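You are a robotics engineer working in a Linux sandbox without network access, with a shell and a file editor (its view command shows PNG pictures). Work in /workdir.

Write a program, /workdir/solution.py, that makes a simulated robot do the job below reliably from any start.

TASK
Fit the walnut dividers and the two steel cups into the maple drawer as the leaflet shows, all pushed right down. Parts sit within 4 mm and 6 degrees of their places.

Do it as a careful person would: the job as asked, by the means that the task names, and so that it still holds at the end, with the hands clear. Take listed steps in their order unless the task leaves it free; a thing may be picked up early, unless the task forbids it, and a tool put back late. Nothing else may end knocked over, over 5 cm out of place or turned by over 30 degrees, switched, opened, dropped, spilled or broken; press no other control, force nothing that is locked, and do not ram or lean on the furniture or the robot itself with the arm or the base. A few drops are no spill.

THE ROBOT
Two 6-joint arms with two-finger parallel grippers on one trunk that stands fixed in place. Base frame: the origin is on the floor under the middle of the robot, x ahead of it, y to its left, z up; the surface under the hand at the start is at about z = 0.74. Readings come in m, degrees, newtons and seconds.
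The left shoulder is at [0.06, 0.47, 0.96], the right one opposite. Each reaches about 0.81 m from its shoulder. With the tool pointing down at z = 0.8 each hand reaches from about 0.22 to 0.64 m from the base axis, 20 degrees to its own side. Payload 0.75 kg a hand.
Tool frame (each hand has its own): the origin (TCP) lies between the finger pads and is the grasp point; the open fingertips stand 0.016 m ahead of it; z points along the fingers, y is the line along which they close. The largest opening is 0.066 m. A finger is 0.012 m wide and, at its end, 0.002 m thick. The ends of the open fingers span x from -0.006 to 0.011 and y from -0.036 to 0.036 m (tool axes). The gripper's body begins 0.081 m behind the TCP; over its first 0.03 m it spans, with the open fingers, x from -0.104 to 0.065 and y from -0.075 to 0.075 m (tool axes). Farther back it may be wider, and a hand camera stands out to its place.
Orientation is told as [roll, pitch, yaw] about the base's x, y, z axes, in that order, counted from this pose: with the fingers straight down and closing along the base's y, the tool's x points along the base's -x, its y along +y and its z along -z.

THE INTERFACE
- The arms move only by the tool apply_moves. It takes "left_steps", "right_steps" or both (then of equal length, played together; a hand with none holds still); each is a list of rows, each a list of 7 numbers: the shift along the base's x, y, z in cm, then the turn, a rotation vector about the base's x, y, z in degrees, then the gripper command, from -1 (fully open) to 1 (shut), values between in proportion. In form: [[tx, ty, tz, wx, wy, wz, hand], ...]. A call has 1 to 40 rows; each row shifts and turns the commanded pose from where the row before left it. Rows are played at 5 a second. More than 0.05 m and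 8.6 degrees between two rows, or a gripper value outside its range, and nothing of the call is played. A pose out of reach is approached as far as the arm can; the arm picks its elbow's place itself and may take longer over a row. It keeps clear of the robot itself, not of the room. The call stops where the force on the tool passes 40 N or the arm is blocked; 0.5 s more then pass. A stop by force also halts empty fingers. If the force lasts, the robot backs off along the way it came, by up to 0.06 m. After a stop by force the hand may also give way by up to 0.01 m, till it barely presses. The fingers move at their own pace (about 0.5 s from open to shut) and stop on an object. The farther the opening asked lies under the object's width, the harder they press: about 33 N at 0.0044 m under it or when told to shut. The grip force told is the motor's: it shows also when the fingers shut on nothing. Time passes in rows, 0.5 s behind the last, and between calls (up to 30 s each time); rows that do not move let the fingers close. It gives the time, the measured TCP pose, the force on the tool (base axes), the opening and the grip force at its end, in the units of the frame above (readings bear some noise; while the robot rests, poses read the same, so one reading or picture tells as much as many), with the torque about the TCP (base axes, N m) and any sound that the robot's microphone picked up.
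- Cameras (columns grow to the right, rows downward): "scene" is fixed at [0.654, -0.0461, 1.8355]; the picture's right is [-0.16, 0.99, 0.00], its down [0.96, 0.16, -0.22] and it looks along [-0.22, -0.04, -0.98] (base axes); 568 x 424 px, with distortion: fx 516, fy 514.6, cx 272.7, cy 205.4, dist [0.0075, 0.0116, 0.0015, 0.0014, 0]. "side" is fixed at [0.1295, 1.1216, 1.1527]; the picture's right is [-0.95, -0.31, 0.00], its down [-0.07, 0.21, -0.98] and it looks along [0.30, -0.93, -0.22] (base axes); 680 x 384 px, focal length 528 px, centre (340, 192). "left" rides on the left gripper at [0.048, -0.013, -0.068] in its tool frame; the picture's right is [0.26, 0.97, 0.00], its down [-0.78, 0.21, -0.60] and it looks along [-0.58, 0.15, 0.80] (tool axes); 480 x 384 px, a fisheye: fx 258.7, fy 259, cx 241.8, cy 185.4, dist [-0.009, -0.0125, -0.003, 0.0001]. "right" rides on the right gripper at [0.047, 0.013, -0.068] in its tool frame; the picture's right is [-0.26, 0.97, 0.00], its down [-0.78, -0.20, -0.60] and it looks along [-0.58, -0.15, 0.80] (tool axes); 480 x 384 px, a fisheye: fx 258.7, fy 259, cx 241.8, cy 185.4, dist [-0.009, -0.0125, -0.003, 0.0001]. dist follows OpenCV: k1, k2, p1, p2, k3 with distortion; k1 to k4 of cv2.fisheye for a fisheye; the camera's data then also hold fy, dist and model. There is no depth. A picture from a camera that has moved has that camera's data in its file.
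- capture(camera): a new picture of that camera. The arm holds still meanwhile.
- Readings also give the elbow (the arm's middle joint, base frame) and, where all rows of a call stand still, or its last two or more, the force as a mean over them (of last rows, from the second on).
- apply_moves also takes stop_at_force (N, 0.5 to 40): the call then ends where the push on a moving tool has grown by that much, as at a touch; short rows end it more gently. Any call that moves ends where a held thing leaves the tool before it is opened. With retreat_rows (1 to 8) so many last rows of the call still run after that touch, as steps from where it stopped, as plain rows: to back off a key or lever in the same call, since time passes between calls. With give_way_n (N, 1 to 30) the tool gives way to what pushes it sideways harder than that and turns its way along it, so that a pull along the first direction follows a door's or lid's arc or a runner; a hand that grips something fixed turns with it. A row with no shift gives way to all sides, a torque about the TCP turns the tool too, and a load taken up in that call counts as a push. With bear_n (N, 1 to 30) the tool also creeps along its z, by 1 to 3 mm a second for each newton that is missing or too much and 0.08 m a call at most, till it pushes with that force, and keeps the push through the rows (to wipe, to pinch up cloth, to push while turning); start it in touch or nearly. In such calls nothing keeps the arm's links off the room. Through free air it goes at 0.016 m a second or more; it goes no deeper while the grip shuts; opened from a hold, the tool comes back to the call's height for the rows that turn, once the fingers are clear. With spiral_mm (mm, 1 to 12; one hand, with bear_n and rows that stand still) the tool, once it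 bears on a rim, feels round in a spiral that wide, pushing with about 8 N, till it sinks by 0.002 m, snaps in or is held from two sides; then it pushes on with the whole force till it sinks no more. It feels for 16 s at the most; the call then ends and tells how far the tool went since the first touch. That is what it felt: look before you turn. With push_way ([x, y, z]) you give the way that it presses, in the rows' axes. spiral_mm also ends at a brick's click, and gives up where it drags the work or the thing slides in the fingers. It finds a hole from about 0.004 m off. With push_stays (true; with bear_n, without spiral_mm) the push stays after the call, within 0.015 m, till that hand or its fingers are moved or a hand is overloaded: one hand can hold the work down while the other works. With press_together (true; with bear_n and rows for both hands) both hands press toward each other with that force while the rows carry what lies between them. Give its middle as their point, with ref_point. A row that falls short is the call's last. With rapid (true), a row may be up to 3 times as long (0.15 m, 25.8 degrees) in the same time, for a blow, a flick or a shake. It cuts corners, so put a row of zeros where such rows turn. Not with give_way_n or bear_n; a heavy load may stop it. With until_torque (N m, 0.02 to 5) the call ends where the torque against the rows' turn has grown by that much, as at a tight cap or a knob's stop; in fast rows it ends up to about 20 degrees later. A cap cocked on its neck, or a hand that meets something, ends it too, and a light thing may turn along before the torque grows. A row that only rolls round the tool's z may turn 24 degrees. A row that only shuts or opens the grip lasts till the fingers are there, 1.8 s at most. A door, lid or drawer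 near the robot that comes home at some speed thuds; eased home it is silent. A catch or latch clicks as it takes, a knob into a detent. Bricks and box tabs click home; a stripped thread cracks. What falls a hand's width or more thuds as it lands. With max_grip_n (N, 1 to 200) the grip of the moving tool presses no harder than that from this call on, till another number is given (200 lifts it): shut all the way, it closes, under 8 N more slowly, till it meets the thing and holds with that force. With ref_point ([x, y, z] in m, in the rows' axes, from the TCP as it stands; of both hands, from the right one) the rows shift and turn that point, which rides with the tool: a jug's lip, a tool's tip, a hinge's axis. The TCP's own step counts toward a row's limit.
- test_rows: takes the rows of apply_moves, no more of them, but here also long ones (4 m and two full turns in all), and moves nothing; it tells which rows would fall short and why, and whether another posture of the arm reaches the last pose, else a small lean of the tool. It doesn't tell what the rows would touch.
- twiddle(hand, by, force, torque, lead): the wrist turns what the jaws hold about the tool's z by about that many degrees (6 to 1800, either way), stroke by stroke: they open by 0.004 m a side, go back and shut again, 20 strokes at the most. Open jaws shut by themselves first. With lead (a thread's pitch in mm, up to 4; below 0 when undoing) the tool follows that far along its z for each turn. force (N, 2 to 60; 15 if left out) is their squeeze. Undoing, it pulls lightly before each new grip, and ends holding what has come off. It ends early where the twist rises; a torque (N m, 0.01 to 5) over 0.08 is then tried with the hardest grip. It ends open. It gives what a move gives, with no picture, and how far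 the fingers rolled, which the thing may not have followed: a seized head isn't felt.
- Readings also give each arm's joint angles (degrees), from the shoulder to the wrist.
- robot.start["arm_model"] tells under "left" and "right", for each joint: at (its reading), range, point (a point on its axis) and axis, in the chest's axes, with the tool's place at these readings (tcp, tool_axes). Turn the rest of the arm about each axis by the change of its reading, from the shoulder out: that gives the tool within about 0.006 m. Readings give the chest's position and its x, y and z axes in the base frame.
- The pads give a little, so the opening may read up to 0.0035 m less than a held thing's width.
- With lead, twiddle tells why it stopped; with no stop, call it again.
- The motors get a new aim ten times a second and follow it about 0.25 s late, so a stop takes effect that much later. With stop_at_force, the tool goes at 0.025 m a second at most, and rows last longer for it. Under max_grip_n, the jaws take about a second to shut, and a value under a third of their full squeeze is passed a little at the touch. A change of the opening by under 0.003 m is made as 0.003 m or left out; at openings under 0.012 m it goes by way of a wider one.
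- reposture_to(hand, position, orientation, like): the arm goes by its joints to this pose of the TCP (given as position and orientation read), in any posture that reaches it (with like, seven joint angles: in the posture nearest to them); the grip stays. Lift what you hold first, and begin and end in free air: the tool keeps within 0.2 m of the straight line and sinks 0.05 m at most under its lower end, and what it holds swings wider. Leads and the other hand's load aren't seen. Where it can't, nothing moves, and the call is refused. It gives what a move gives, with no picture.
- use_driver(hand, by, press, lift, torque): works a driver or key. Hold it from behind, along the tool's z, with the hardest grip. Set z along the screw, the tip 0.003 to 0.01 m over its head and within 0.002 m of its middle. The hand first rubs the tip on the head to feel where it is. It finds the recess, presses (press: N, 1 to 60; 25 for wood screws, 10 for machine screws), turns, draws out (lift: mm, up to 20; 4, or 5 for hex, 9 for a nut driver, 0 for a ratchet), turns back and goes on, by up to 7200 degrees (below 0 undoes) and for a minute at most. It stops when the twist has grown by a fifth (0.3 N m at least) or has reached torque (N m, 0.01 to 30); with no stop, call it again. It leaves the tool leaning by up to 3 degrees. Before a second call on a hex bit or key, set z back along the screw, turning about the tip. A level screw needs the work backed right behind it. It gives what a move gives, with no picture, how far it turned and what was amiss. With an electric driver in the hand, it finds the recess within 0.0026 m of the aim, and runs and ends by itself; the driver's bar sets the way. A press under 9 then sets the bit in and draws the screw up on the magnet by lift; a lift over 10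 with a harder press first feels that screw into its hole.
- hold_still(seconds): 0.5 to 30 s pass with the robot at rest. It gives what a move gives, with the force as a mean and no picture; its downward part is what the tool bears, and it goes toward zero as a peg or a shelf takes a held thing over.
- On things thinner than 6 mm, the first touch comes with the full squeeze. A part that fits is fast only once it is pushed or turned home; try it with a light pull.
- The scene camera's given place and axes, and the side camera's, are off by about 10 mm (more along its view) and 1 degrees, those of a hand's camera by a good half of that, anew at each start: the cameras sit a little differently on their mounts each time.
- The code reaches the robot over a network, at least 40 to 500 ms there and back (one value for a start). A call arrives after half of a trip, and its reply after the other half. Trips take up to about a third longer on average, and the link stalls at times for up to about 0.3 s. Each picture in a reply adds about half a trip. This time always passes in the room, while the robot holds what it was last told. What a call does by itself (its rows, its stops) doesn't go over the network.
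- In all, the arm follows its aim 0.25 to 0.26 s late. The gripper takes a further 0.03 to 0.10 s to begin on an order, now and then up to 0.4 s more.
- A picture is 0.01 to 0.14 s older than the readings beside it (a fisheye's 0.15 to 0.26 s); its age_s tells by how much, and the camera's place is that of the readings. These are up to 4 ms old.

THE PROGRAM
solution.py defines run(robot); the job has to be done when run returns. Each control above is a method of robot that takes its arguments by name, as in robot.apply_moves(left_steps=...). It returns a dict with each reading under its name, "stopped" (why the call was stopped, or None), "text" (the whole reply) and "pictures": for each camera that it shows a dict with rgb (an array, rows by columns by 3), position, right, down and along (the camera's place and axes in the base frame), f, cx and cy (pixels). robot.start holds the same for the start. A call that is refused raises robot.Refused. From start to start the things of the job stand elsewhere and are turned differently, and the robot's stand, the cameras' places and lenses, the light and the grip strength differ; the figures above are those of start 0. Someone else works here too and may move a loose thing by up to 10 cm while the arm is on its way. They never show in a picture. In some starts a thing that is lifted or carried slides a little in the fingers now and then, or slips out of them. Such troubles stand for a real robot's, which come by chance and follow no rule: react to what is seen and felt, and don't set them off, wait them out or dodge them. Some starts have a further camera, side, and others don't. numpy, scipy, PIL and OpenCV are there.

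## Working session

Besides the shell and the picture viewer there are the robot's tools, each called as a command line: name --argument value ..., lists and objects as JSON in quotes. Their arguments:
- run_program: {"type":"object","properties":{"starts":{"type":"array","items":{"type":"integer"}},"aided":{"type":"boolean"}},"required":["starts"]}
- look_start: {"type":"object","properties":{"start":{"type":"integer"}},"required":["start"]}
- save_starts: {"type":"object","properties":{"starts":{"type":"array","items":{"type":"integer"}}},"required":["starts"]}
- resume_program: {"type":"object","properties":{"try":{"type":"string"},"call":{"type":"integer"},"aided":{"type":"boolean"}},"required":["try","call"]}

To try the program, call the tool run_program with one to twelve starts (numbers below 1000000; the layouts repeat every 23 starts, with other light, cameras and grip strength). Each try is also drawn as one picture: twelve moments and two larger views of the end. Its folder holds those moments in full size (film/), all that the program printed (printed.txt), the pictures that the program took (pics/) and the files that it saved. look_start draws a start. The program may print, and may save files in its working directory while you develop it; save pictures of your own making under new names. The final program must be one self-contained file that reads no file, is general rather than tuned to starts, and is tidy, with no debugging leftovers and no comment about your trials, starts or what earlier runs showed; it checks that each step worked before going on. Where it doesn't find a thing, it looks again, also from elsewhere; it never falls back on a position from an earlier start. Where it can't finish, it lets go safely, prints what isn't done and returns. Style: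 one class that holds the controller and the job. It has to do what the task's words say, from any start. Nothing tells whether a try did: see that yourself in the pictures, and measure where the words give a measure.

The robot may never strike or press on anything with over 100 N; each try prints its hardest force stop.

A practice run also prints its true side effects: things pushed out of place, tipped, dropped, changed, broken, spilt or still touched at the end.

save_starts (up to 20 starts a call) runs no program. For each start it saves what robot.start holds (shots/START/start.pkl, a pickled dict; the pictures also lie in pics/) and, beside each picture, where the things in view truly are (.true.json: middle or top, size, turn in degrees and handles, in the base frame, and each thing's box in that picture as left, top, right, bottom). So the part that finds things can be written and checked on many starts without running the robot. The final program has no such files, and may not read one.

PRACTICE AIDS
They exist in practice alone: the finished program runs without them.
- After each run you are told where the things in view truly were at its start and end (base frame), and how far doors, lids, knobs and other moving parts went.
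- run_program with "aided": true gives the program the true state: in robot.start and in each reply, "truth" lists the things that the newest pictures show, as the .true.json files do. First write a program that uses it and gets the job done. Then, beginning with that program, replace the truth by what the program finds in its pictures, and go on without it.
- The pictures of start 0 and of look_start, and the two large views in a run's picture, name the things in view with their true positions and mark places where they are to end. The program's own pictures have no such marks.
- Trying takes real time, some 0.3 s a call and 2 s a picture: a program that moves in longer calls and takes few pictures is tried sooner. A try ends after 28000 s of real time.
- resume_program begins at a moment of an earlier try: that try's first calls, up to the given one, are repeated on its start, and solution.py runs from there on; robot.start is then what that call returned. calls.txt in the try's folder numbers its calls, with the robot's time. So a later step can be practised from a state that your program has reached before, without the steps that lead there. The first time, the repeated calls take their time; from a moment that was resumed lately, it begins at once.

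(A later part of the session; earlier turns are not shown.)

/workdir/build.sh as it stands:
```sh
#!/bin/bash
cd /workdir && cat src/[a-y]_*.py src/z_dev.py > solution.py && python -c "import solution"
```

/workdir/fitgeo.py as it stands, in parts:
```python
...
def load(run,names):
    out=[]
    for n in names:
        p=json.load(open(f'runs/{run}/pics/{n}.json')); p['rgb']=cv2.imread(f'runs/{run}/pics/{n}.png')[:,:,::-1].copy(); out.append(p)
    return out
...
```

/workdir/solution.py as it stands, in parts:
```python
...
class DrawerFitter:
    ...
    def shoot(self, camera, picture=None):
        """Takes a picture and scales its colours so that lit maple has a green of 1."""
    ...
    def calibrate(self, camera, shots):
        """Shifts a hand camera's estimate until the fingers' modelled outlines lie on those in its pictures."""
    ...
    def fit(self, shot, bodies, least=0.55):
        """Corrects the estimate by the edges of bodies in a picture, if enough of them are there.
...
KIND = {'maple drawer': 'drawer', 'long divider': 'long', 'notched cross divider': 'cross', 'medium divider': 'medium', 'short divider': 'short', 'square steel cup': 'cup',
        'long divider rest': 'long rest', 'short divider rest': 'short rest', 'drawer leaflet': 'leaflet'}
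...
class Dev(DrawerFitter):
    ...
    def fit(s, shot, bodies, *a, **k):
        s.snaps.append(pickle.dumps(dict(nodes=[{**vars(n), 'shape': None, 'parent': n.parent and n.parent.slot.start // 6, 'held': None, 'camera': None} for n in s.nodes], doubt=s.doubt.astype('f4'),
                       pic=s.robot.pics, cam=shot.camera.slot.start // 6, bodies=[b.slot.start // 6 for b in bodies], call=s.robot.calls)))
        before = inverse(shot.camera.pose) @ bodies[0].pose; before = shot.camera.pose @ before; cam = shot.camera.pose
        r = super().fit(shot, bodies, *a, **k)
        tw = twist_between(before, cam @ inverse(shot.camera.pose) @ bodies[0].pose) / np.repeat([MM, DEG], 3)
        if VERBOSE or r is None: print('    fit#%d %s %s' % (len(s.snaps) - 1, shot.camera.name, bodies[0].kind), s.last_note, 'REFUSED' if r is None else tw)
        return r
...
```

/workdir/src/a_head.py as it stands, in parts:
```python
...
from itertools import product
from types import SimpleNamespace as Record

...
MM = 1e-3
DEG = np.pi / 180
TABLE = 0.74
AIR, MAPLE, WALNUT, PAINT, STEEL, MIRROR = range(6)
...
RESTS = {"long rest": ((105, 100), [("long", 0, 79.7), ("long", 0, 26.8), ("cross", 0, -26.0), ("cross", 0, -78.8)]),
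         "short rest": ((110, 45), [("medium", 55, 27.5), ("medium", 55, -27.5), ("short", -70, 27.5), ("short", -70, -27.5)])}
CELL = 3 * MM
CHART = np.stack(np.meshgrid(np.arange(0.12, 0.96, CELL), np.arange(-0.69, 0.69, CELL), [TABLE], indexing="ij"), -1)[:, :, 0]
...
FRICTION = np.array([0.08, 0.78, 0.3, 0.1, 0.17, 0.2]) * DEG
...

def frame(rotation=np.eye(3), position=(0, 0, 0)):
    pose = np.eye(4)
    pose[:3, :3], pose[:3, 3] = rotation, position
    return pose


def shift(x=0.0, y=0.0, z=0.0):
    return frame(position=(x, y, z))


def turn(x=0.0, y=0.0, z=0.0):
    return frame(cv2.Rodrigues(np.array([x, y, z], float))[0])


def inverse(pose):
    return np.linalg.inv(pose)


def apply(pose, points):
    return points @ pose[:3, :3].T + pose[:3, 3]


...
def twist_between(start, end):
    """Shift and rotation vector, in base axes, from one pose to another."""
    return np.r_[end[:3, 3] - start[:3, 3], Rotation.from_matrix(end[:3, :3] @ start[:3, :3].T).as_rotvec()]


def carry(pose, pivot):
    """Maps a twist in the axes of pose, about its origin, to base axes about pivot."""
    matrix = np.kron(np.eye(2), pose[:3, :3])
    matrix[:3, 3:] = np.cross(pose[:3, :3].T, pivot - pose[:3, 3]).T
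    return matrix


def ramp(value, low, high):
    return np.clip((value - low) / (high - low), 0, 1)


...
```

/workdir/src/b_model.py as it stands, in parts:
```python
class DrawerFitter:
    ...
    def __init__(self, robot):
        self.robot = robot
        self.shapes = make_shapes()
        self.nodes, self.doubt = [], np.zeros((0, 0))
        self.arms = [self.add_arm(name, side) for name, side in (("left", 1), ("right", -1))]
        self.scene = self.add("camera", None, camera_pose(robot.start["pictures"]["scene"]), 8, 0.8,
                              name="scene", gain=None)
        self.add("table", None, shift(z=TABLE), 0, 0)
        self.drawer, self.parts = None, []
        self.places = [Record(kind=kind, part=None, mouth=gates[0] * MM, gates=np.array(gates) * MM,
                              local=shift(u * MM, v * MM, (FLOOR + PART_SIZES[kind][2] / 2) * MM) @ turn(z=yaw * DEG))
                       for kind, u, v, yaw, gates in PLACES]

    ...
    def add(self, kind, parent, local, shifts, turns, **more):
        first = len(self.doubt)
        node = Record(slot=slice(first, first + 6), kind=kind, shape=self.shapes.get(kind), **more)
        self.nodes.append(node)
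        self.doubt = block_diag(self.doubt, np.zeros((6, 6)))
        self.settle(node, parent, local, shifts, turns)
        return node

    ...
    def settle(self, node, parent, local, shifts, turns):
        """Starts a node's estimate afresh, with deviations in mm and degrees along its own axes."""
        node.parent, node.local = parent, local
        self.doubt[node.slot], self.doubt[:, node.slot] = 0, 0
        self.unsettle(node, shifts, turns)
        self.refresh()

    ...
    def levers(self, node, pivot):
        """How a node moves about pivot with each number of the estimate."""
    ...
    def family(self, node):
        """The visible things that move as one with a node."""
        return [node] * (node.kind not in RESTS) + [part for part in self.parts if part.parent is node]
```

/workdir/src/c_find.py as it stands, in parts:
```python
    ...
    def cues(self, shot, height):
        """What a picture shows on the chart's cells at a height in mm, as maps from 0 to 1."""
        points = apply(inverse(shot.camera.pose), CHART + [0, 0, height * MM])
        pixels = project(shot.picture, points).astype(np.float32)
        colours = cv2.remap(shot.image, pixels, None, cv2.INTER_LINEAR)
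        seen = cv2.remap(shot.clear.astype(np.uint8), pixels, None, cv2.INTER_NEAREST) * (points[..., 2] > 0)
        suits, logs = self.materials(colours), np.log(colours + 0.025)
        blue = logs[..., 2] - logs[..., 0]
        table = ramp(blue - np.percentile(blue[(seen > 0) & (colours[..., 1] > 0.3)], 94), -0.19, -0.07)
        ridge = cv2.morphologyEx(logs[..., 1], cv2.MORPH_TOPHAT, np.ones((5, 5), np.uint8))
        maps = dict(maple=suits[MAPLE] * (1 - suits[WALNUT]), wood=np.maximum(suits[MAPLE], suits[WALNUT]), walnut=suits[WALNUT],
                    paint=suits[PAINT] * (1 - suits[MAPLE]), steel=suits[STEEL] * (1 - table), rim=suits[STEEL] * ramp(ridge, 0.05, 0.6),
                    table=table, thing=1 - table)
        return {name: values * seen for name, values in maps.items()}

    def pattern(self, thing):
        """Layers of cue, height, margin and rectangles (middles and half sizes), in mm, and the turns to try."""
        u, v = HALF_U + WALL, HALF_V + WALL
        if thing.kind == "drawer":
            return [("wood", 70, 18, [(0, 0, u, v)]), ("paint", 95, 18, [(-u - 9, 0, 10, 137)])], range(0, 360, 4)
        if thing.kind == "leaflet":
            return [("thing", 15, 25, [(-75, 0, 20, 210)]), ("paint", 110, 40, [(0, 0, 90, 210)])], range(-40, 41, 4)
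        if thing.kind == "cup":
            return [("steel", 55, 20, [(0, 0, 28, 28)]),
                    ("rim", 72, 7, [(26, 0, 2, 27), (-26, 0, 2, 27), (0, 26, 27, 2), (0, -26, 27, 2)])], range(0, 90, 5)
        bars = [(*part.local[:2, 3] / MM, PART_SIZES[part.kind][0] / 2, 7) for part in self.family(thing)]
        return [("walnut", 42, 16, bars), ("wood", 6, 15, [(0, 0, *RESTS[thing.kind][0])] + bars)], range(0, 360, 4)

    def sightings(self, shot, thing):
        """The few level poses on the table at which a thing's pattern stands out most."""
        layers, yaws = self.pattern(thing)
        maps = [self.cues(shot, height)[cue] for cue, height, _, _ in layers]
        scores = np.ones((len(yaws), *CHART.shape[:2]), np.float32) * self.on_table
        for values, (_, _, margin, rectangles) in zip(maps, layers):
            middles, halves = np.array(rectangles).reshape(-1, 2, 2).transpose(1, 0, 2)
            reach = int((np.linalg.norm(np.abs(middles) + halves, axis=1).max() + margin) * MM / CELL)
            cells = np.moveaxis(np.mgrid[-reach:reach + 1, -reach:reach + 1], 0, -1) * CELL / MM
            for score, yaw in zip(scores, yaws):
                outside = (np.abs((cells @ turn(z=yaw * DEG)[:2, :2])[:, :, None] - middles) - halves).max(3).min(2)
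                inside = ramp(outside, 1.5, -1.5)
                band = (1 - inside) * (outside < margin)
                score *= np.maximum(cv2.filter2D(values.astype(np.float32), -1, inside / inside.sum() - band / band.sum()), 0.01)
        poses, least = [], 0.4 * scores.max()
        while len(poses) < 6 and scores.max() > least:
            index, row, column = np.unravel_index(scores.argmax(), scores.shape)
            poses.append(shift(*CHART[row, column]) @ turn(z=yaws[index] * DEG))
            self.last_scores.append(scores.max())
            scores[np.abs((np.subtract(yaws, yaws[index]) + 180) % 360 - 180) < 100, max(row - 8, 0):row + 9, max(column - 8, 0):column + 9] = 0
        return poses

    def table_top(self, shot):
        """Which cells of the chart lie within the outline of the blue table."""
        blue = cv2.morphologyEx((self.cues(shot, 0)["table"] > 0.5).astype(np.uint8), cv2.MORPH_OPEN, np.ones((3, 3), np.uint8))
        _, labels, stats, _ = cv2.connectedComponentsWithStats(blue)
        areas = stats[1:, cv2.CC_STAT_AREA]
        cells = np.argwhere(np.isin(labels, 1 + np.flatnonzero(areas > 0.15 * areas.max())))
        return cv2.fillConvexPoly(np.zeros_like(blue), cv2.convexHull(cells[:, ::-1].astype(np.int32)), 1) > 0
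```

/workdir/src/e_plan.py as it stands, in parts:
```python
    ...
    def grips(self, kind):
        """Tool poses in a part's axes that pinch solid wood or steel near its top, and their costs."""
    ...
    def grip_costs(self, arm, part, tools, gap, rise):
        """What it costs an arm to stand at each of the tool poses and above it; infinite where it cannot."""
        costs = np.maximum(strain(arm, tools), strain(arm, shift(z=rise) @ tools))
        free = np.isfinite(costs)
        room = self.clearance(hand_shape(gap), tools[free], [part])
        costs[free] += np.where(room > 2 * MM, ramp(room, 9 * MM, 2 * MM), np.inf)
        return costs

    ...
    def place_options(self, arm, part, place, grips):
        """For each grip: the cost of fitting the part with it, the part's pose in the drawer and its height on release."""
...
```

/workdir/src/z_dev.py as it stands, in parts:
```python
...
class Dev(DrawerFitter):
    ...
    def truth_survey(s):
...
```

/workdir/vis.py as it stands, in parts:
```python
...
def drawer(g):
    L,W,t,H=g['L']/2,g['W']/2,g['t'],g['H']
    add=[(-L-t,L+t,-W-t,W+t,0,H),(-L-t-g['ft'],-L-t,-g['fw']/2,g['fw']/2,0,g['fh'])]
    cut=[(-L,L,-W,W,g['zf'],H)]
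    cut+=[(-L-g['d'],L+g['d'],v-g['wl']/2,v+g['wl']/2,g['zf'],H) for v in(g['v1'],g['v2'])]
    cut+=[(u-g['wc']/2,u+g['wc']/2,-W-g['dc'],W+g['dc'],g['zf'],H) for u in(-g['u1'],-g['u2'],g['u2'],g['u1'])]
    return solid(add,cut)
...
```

```bash
cd /workdir && python - <<'E'
p='src/c_find.py'; s=open(p).read()
a=s.index('    def sightings'); 
s=s[:a]+'''    def vacant(self, thing):
        """Which cells of the chart lie on the table and under no other thing that has been found."""
        free = self.table_top.copy()
        for other in self.things:
            if other is not thing:
                points = apply(inverse(other.pose), CHART)[..., :2]
                free &= ((points < other.shape.boxes[:, 0, :2].min(0)) | (points > other.shape.boxes[:, 1, :2].max(0))).any(2)
        return free.astype(np.float32)

    def sightings(self, shot, thing):
        """The few level poses on the table at which a thing's pattern stands out most."""
        layers, yaws = self.pattern(thing)
        vacant, scores = self.vacant(thing), np.ones((len(yaws), *CHART.shape[:2]), np.float32)
        for cue, height, margin, rectangles in layers:
            values = self.cues(shot, height)[cue].astype(np.float32)
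            middles, halves = np.array(rectangles).reshape(-1, 2, 2).transpose(1, 0, 2)
            reach = int((np.linalg.norm(np.abs(middles) + halves, axis=1).max() + margin) * MM / CELL)
            cells = np.moveaxis(np.mgrid[-reach:reach + 1, -reach:reach + 1], 0, -1) * CELL / MM
            for score, yaw in zip(scores, yaws):
                outside = (np.abs((cells @ turn(z=yaw * DEG)[:2, :2])[:, :, None] - middles) - halves).max(3).min(2)
                inside = ramp(outside, 1.5, -1.5)
                band = (1 - inside) * (outside < margin)
                score *= np.maximum(cv2.filter2D(values, -1, inside / inside.sum() - band / band.sum()), 0.01)
                if cue == layers[0][0]:
                    score *= ramp(cv2.filter2D(vacant, -1, inside / inside.sum()), 0.6, 0.9)
        poses, least = [], max(0.5 * scores.max(), 0.015)
        while len(poses) < 4 and scores.max() > least:
            index, row, column = np.unravel_index(scores.argmax(), scores.shape)
            poses.append(shift(*CHART[row, column]) @ turn(z=yaws[index] * DEG))
            self.last_scores.append(scores.max())
            alike = np.abs((np.subtract(yaws, yaws[index]) + 180) % 360 - 180) < 100
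            scores[alike, max(row - 12, 0):row + 13, max(column - 12, 0):column + 13] = 0
        return poses

    def outline_table(self, shot):
        """Marks the cells of the chart that lie within the outline of the blue table."""
        blue = cv2.morphologyEx((self.cues(shot, 0)["table"] > 0.5).astype(np.uint8), cv2.MORPH_OPEN, np.ones((3, 3), np.uint8))
        _, labels, stats, _ = cv2.connectedComponentsWithStats(blue)
        areas = stats[1:, cv2.CC_STAT_AREA]
        cells = np.argwhere(np.isin(labels, 1 + np.flatnonzero(areas > 0.15 * areas.max())))
        self.table_top = cv2.fillConvexPoly(np.zeros_like(blue), cv2.convexHull(cells[:, ::-1].astype(np.int32)), 1) > 0

    def locate(self, thing, shot):
        """Puts a thing where a picture shows it, with the camera's error; tells whether it was there."""
        local = thing.local
        for pose in self.sightings(shot, thing):
            self.settle(thing, None, pose, (4, 4, 0.3), (0.1, 0.1, 3))
            share = np.eye(len(self.doubt))
            share[thing.slot] += np.diag([1, 1, 0, 0, 0, 1]) @ np.linalg.solve(
                carry(pose, pose[:3, 3]), self.levers(shot.camera, pose[:3, 3]))
            self.doubt = share @ self.doubt @ share.T
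            if thing.kind == "leaflet" or self.fit(shot, self.family(thing)) is not None:
                self.things += [thing] * (thing not in self.things)
                return True
        self.settle(thing, None, local, (4, 4, 0.3), (0.1, 0.1, 3))
        return False
'''
s=s.replace('''paint=suits[PAINT] * (1 - suits[MAPLE]), steel''','''paint=suits[PAINT] * (1 - table), steel''').replace("maple=suits[MAPLE] * (1 - suits[WALNUT]), ","")
s=s.replace('''[("thing", 15, 25, [(-75, 0, 20, 210)]), ("paint", 110, 40, [(0, 0, 90, 210)])]''','''[("thing", 15, 20, [(-80, 0, 17, 210)]), ("paint", 70, 25, [(-45, 0, 65, 210)])]''')
open(p,'w').write(s)
p='src/b_model.py'; s=open(p).read()
s=s.replace("self.drawer, self.parts = None, []","self.drawer, self.parts, self.things, self.table_top = None, [], [], None\n        self.last_scores = []")
open(p,'w').write(s)
E
grep -n "Record" src/a_head.py | head -3
cat > t_find.py <<'E'
import pickle, json, sys, time, numpy as np, io, contextlib
from solution import *
import solution; solution.VERBOSE = False
for s in [int(a) for a in sys.argv[1:]] or range(23):
    st = pickle.load(open(f'shots/{s}/start.pkl','rb')); th = json.load(open(f'shots/{s}/pics/000_scene.true.json'))['things']
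    for c in ('left', 'right'): th += [t for t in json.load(open(f'shots/{s}/pics/000_{c}.true.json'))['things'] if t['centre'] not in [u['centre'] for u in th]]
    j = Dev(Record(start=st)); shot = j.shoot(j.scene, st['pictures']['scene']); j.outline_table(shot)
    P = {}
    for t in th: P.setdefault(KIND.get(t['name']), []).append(shift(*t['centre'][:2], TABLE) @ turn(z=t['yaw'] * DEG))
    out = []; t0 = time.time()
    for kind in ('drawer', 'long rest', 'short rest', 'leaflet', 'cup', 'cup'):
        thing = j.add(kind, None, shift(z=-1), 0, 0)
        if kind == 'drawer': j.drawer = thing
        if kind == 'cup': j.parts.append(thing)
        if kind in RESTS: j.parts += [j.add(k, thing, shift(x * MM, y * MM, 31 * MM), (1, .4, .2), (.5, .1, .2)) for k, x, y in RESTS[kind][1]]
        j.last_scores = []; n = len(j.snaps); j.last_note = ''
        with contextlib.redirect_stdout(io.StringIO()): ok = j.locate(thing, shot)
        T = [p @ (shift(.018) if kind == 'drawer' else np.eye(4) if kind == 'cup' else turn(z=np.pi / 2)) for p in P.get(kind, [])]
        o = kind[:2] + ':' + ('%.2f' % j.last_scores[0] if j.last_scores else '') + ' ' + j.last_note + '*' * max(0, len(j.snaps) - n - 1)
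        if not ok: o += ' LOST'
        elif T:
            p = thing.pose; t = min(T, key=lambda t: np.linalg.norm(t[:2, 3] - p[:2, 3])); tw = twist_between(t, p); yaw = tw[5] / DEG
            if kind == 'cup': yaw = (yaw + 45) % 90 - 45
            o += '(%.0f %.0f %.0f)' % (*tw[:2] / MM, yaw)
        else: o += '[%.2f %.2f]' % tuple(thing.pose[:2, 3])
        out.append(o)
    for arm in j.arms:
        sh = j.shoot(arm.camera, st['pictures'][arm.name]); j.calibrate(arm.camera, [sh])
        with contextlib.redirect_stdout(io.StringIO()): r = j.fit(sh, [j.drawer])
        out.append(arm.name[0] + ':' + j.last_note + ('X' if r is None else ''))
    print(s, '%.0fs' % (time.time() - t0), ' '.join(out), flush=True)
E
sed -i 's/^from types import SimpleNamespace as Record$/from types import SimpleNamespace/' src/a_head.py
python - <<'E'
p='/workdir/src/a_head.py'; s=open(p).read()
s=s.replace('''def frame(rotation''','''class Record(SimpleNamespace):
    """Named values; two records are equal only if they are the same one."""
    __eq__, __ne__, __hash__ = object.__eq__, object.__ne__, object.__hash__


def frame(rotation''',1)
open(p,'w').write(s)
p='/workdir/src/c_find.py'; s=open(p).read()
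s=s.replace("poses.append(shift(*CHART[row, column]) @ turn(z=yaws[index] * DEG))","poses.append(shift(*CHART[row, column]) @ turn(z=yaws[index] * DEG) @ shift(z=-thing.shape.boxes[:, 0, 2].min()))")
open(p,'w').write(s)
E
./build.sh; python t_find.py
```

```text
3:from types import SimpleNamespace as Record
110:    return Record(boxes=np.array(blocks, float).reshape(-1, 3, 2).transpose(0, 2, 1) * MM)
147:    return Record(boxes=np.array(cover), points=np.vstack(points), ways=np.vstack(ways),
0 9s dr:0.42 330/350(5 -9 1) lo:0.38 348/384[0.54 -0.41] sh:0.62 97/119(3 -5 0) le:0.14 [0.77 -0.07] cu:0.18 40/55(2 -5 1) cu:0.11 40/62(3 -4 3) l:340/401 r:367/396
1 9s dr:0.41 196/211(0 -7 -0) lo:0.61 123/147(2 1 1) sh:0.60 35/79* LOST le:0.21 (-4 6 1) cu:0.07 35/50*(-6 2 4) cu:0.08 24/44 LOST l:228/247 r:456/488
2 9s dr:0.50 280/323(-14 12 -0) lo:0.51 168/189(-19 15 -0) sh:0.57 71/104(-11 16 -0) le:0.18 [0.76 -0.11] cu:0.15 35/54(-13 10 1) cu:0.08 35/58*(-9 10 4) l:290/303 r:416/467
3 10s dr:0.42 347/355(-2 7 0) lo:0.37 340/389(-4 8 0) sh:0.61 104/117(-5 9 -0) le:0.15 [0.77 -0.01] cu:0.16 39/58(-3 9 -3) cu:0.12 42/65(-7 10 1) l:355/387 r:387/418
4 9s dr:0.22 232/264(1 -7 1) lo:0.49 174/187(6 0 1) sh:0.15 35/45(-3 -0 1) le:0.08 (-3 2 1) cu:0.08 31/53(-3 1 -2) cu:0.08 31/42(-3 3 -0) l:372/396 r:446/486
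5 9s dr:0.51 236/247(-4 14 -1) lo:0.46 184/205(-9 16 -1) sh:0.15 36/68** LOST le:0.24 [0.72 0.04] cu:0.20 30/50(-1 17 2) cu:0.13 44/57(3 15 -6) l:119/178 r:389/423
6 9s dr:0.25 47/288*** LOST lo:0.40 187/203(-6 12 1) sh:0.29 98/135(-12 10 1) le:0.05 (-13 1 -1) cu:0.20 39/46(-10 10 -1) cu:0.10 35/42(-11 15 -3) l:noneX r:noneX
7 9s dr:0.25 42/176*** LOST lo:0.48 137/161(-2 -21 -0) sh:0.41 51/78(4 -17 0) le:0.10 (2 -28 0) cu:0.05 24/32**(3 -17 -2) cu:0.05 28/46*(1 -18 -1) l:noneX r:noneX
8 9s dr:0.59 324/327(-9 10 0) lo:0.48 191/224(-7 13 0) sh:0.53 92/125(-12 14 -0) le:0.15 (-12 14 0) cu:0.12 33/53(-15 14 -2) cu:0.08 25/60 LOST l:304/338 r:428/467
9 9s dr:0.24 232/264(8 -5 0) lo:0.54 133/147(5 -7 -0) sh:0.07 30/103* LOST le:0.10 (0 -16 -1) cu:0.06 31/36(9 -8 2) cu:0.05 26/37(9 -8 -2) l:192/211 r:453/488
10 9s dr:0.53 207/219(19 -8 0) lo:0.10 80/132*[0.57 -0.40] sh:0.48 4/10* LOST le:0.09 [0.78 -0.04] cu:0.05 18/28(17 1 -2) cu:0.04 25/31(17 3 -0) l:noneX r:336/382
11 9s dr:0.64 286/333(-8 -6 1) lo:0.38 372/405(2 -3 2) sh:0.52 103/124(-15 -2 2) le:0.12 (-5 10 1) cu:0.14 50/66(-15 2 1) cu:0.07 53/68(-19 2 -0) l:347/385 r:459/499
12 8s dr:0.45 253/272(12 2 -0) lo:0.47 197/225(10 9 -0) sh:0.36 64/96(13 11 -1) le:0.09 [0.77 0.09] cu:0.07 30/52(13 12 -2) cu:0.05 36/62(13 9 -5) l:281/316 r:387/420
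13 9s dr:0.46 303/313(15 7 -1) lo:0.18 223/270(9 11 -0) sh:0.36 62/74(17 12 -1) le:0.13 [0.83 0.07] cu:0.15 35/52(16 8 -4) cu:0.16 32/52(19 13 -2) l:369/395 r:305/360
14 9s dr:0.60 330/336(-10 -1 -0) lo:0.39 358/388(-12 0 0) sh:0.61 92/128(-9 -0 -1) le:0.21 (-8 3 2) cu:0.14 45/62(-10 -2 2) cu:0.10 43/63(-11 -2 -5) l:358/417 r:459/480
15 9s dr:0.54 322/323(-18 11 1) lo:0.38 348/379(-19 10 -0) sh:0.58 116/128(-21 10 -0) le:0.17 [0.74 0.05] cu:0.18 40/60(-21 10 -1) cu:0.16 40/60(-22 9 2) l:306/331 r:423/455
16 8s dr:0.31 274/295(-6 -3 -0) lo:0.55 164/171(-5 -2 1) sh:0.39 84/126(-7 -2 0) le:0.09 [0.74 0.04] cu:0.17 36/45(-5 -4 -2) cu:0.08 30/49(-4 -2 -2) l:74/74 r:423/441
17 9s dr:0.63 292/304(-3 6 0) lo:0.43 339/367(-7 7 -0) sh:0.44 72/87(-3 9 -0) le:0.14 (-5 4 1) cu:0.21 39/53(-4 6 2) cu:0.11 35/56(-4 6 -0) l:428/462 r:338/368
18 9s dr:0.44 276/295(1 -6 -0) lo:0.24 137/155(-4 -1 -1) sh:0.20 27/42(6 -1 -0) le:0.09 (-7 -11 -3) cu:0.08 36/52(7 -5 4) cu:0.03 20/42*** LOST l:386/413 r:277/298
19 9s dr:0.37 264/278(-1 -5 1) lo:0.46 245/257[0.53 -0.39] sh:0.30 28/68* LOST le:0.08 [0.75 -0.07] cu:0.14 32/47(-4 2 1) cu:0.10 32/51(-0 4 8) l:331/371 r:350/397
20 9s dr:0.36 173/178(-2 3 1) lo:0.47 268/310(7 11 1) sh:0.64 29/31(-2 10 1) le:0.19 (-1 16 -1) cu:0.05 30/45*(-3 11 -5) cu:0.06 35/49(-5 13 0) l:346/371 r:509/524
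21 9s dr:0.39 186/189(-28 -27 -0) lo:0.52 208/233(-33 -5 -0) sh:0.06 2/79*** LOST le:0.17 (-35 -11 -2) cu:0.12 37/49(-26 -7 -2) cu:0.09 31/47(-24 -9 -1) l:307/321 r:467/539
22 9s dr:0.48 205/231(-14 -5 0) lo:0.36 194/258(-10 7 1) sh:0.49 14/17(-13 5 0) le:0.09 [0.80 -0.01] cu:0.12 31/46(-15 7 1) cu:0.09 32/45(-15 7 2) l:230/283 r:361/442
```

```bash
cd /workdir && cat > tmp/q.py <<'E'
import sys, io, contextlib; from t_mock import *
solution.FRICTION[:] = 1e-6
for s in map(int, sys.argv[1:]):
    j = mk(s); j.log = []
    with contextlib.redirect_stdout(io.StringIO()): j.truth_survey()
    for p in j.places[:8]:
        part = [q for q in j.parts if q.kind == p.kind and q.parent is not j.drawer][0]; j.settle(part, j.drawer, p.local, 0, 0); p.part = part
    cups = [q for q in j.parts if q.kind == 'cup']; grips, base = j.grips('cup')
    print('layout', s, 'drawer', j.drawer.pose[:2, 3] * 1000, len(grips))
    def show(c):
        ok = np.isfinite(c); i = np.argmin(c); g = grips[i]
        return '%d ok, best %.1f leans %s' % (ok.sum(), c[i], sorted(set(np.round(np.degrees(np.arcsin(grips[ok][:, 0, 2] + grips[ok][:, 1, 2]))).astype(int).tolist())))
    for cup in cups:
        for arm in j.arms: print('  pick', cup.pose[:2, 3] * 1000, arm.name, show(base + j.grip_costs(arm, cup, cup.pose @ grips, .066, .06)))
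    for p in j.places[8:]:
        for arm in j.arms: print('  put', (j.drawer.pose @ p.local)[:2, 3] * 1000, arm.name, show(base + j.place_options(arm, cups[0], p, grips)[0]))
E
python tmp/q.py 0 2 10 11
```

```text
layout 0 drawer [466.8 -84.7] 420
  pick [615. 200.] left 53 ok, best 0.4 leans [-38, -30, -23, -22, -15, -7]
  pick [615. 200.] right 0 ok, best inf leans []
  pick [643. 295.] left 156 ok, best 0.5 leans [-52, -45, -38, -30, -23, -22, -15, -7, 15, 22, 23, 30, 38, 45, 52, 53]
  pick [643. 295.] right 0 ok, best inf leans []
  put [ 386.2 -209.9] left 0 ok, best inf leans []
  put [ 386.2 -209.9] right 420 ok, best 2.7 leans [-53, -52, -45, -38, -30, -23, -22, -15, -8, -7, 0, 7, 15, 22, 23, 30, 37, 38, 45, 52, 53]
  put [380.4  36.6] left 400 ok, best 2.7 leans [-53, -52, -45, -38, -30, -23, -22, -15, -8, -7, 0, 7, 15, 22, 23, 30, 37, 38, 45, 52, 53]
  put [380.4  36.6] right 352 ok, best 3.0 leans [-53, -52, -45, -38, -30, -23, -22, -15, -8, -7, 7, 15, 22, 23, 30, 37, 38, 45, 52, 53]
layout 2 drawer [486.6 -54.1] 420
  pick [729. 168.] left 0 ok, best inf leans []
  pick [729. 168.] right 0 ok, best inf leans []
  pick [675. 262.] left 21 ok, best 0.9 leans [-38, -30, -23, -15]
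  pick [675. 262.] right 0 ok, best inf leans []
  put [ 409.8 -181.6] left 8 ok, best 7.3 leans [-53, -52, 52, 53]
  put [ 409.8 -181.6] right 420 ok, best 2.7 leans [-53, -52, -45, -38, -30, -23, -22, -15, -8, -7, 0, 7, 15, 22, 23, 30, 37, 38, 45, 52, 53]
  put [396.8  64.7] left 400 ok, best 2.7 leans [-53, -52, -45, -38, -30, -23, -22, -15, -8, -7, 0, 7, 15, 22, 23, 30, 37, 38, 45, 52, 53]
  put [396.8  64.7] right 256 ok, best 3.5 leans [-53, -52, -45, -38, -30, -23, -22, 22, 23, 30, 37, 38, 45, 52, 53]
layout 10 drawer [440.5 -78.3] 420
  pick [616. 192.] left 42 ok, best 0.7 leans [7, 15, 22, 23, 30, 38, 45, 52, 53]
  pick [616. 192.] right 0 ok, best inf leans []
  pick [678. 301.] left 74 ok, best 0.8 leans [-53, -52, -45, -38, -30, -23, -22, -15]
  pick [678. 301.] right 0 ok, best inf leans []
  put [ 344.4 -192. ] left 32 ok, best 6.2 leans [-53, -52, 52, 53]
  put [ 344.4 -192. ] right 420 ok, best 2.7 leans [-53, -52, -45, -38, -30, -23, -22, -15, -8, -7, 0, 7, 15, 22, 23, 30, 37, 38, 45, 52, 53]
  put [370.7  53.2] left 400 ok, best 2.7 leans [-53, -52, -45, -38, -30, -23, -22, -15, -8, -7, 0, 7, 15, 22, 23, 30, 37, 38, 45, 52, 53]
  put [370.7  53.2] right 328 ok, best 3.1 leans [-53, -52, -45, -38, -30, -23, -22, -15, 15, 22, 23, 30, 37, 38, 45, 52, 53]
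layout 11 drawer [468.   66.2] 420
  pick [647. 300.] left 131 ok, best 0.4 leans [-45, -38, -30, -23, -22, 7, 15, 22, 23, 30, 37, 38, 45, 52, 53]
  pick [647. 300.] right 0 ok, best inf leans []
  pick [609. 421.] left 244 ok, best 0.0 leans [-38, -30, -23, -22, -15, -8, -7, 0, 7, 15, 22, 23, 30, 38, 45, 52, 53]
  pick [609. 421.] right 0 ok, best inf leans []
  put [534.3 199.5] left 420 ok, best 2.7 leans [-53, -52, -45, -38, -30, -23, -22, -15, -8, -7, 0, 7, 15, 22, 23, 30, 37, 38, 45, 52, 53]
  put [534.3 199.5] right 0 ok, best inf leans []
  put [567.1 -44.9] left 0 ok, best inf leans []
  put [567.1 -44.9] right 0 ok, best inf leans []
```

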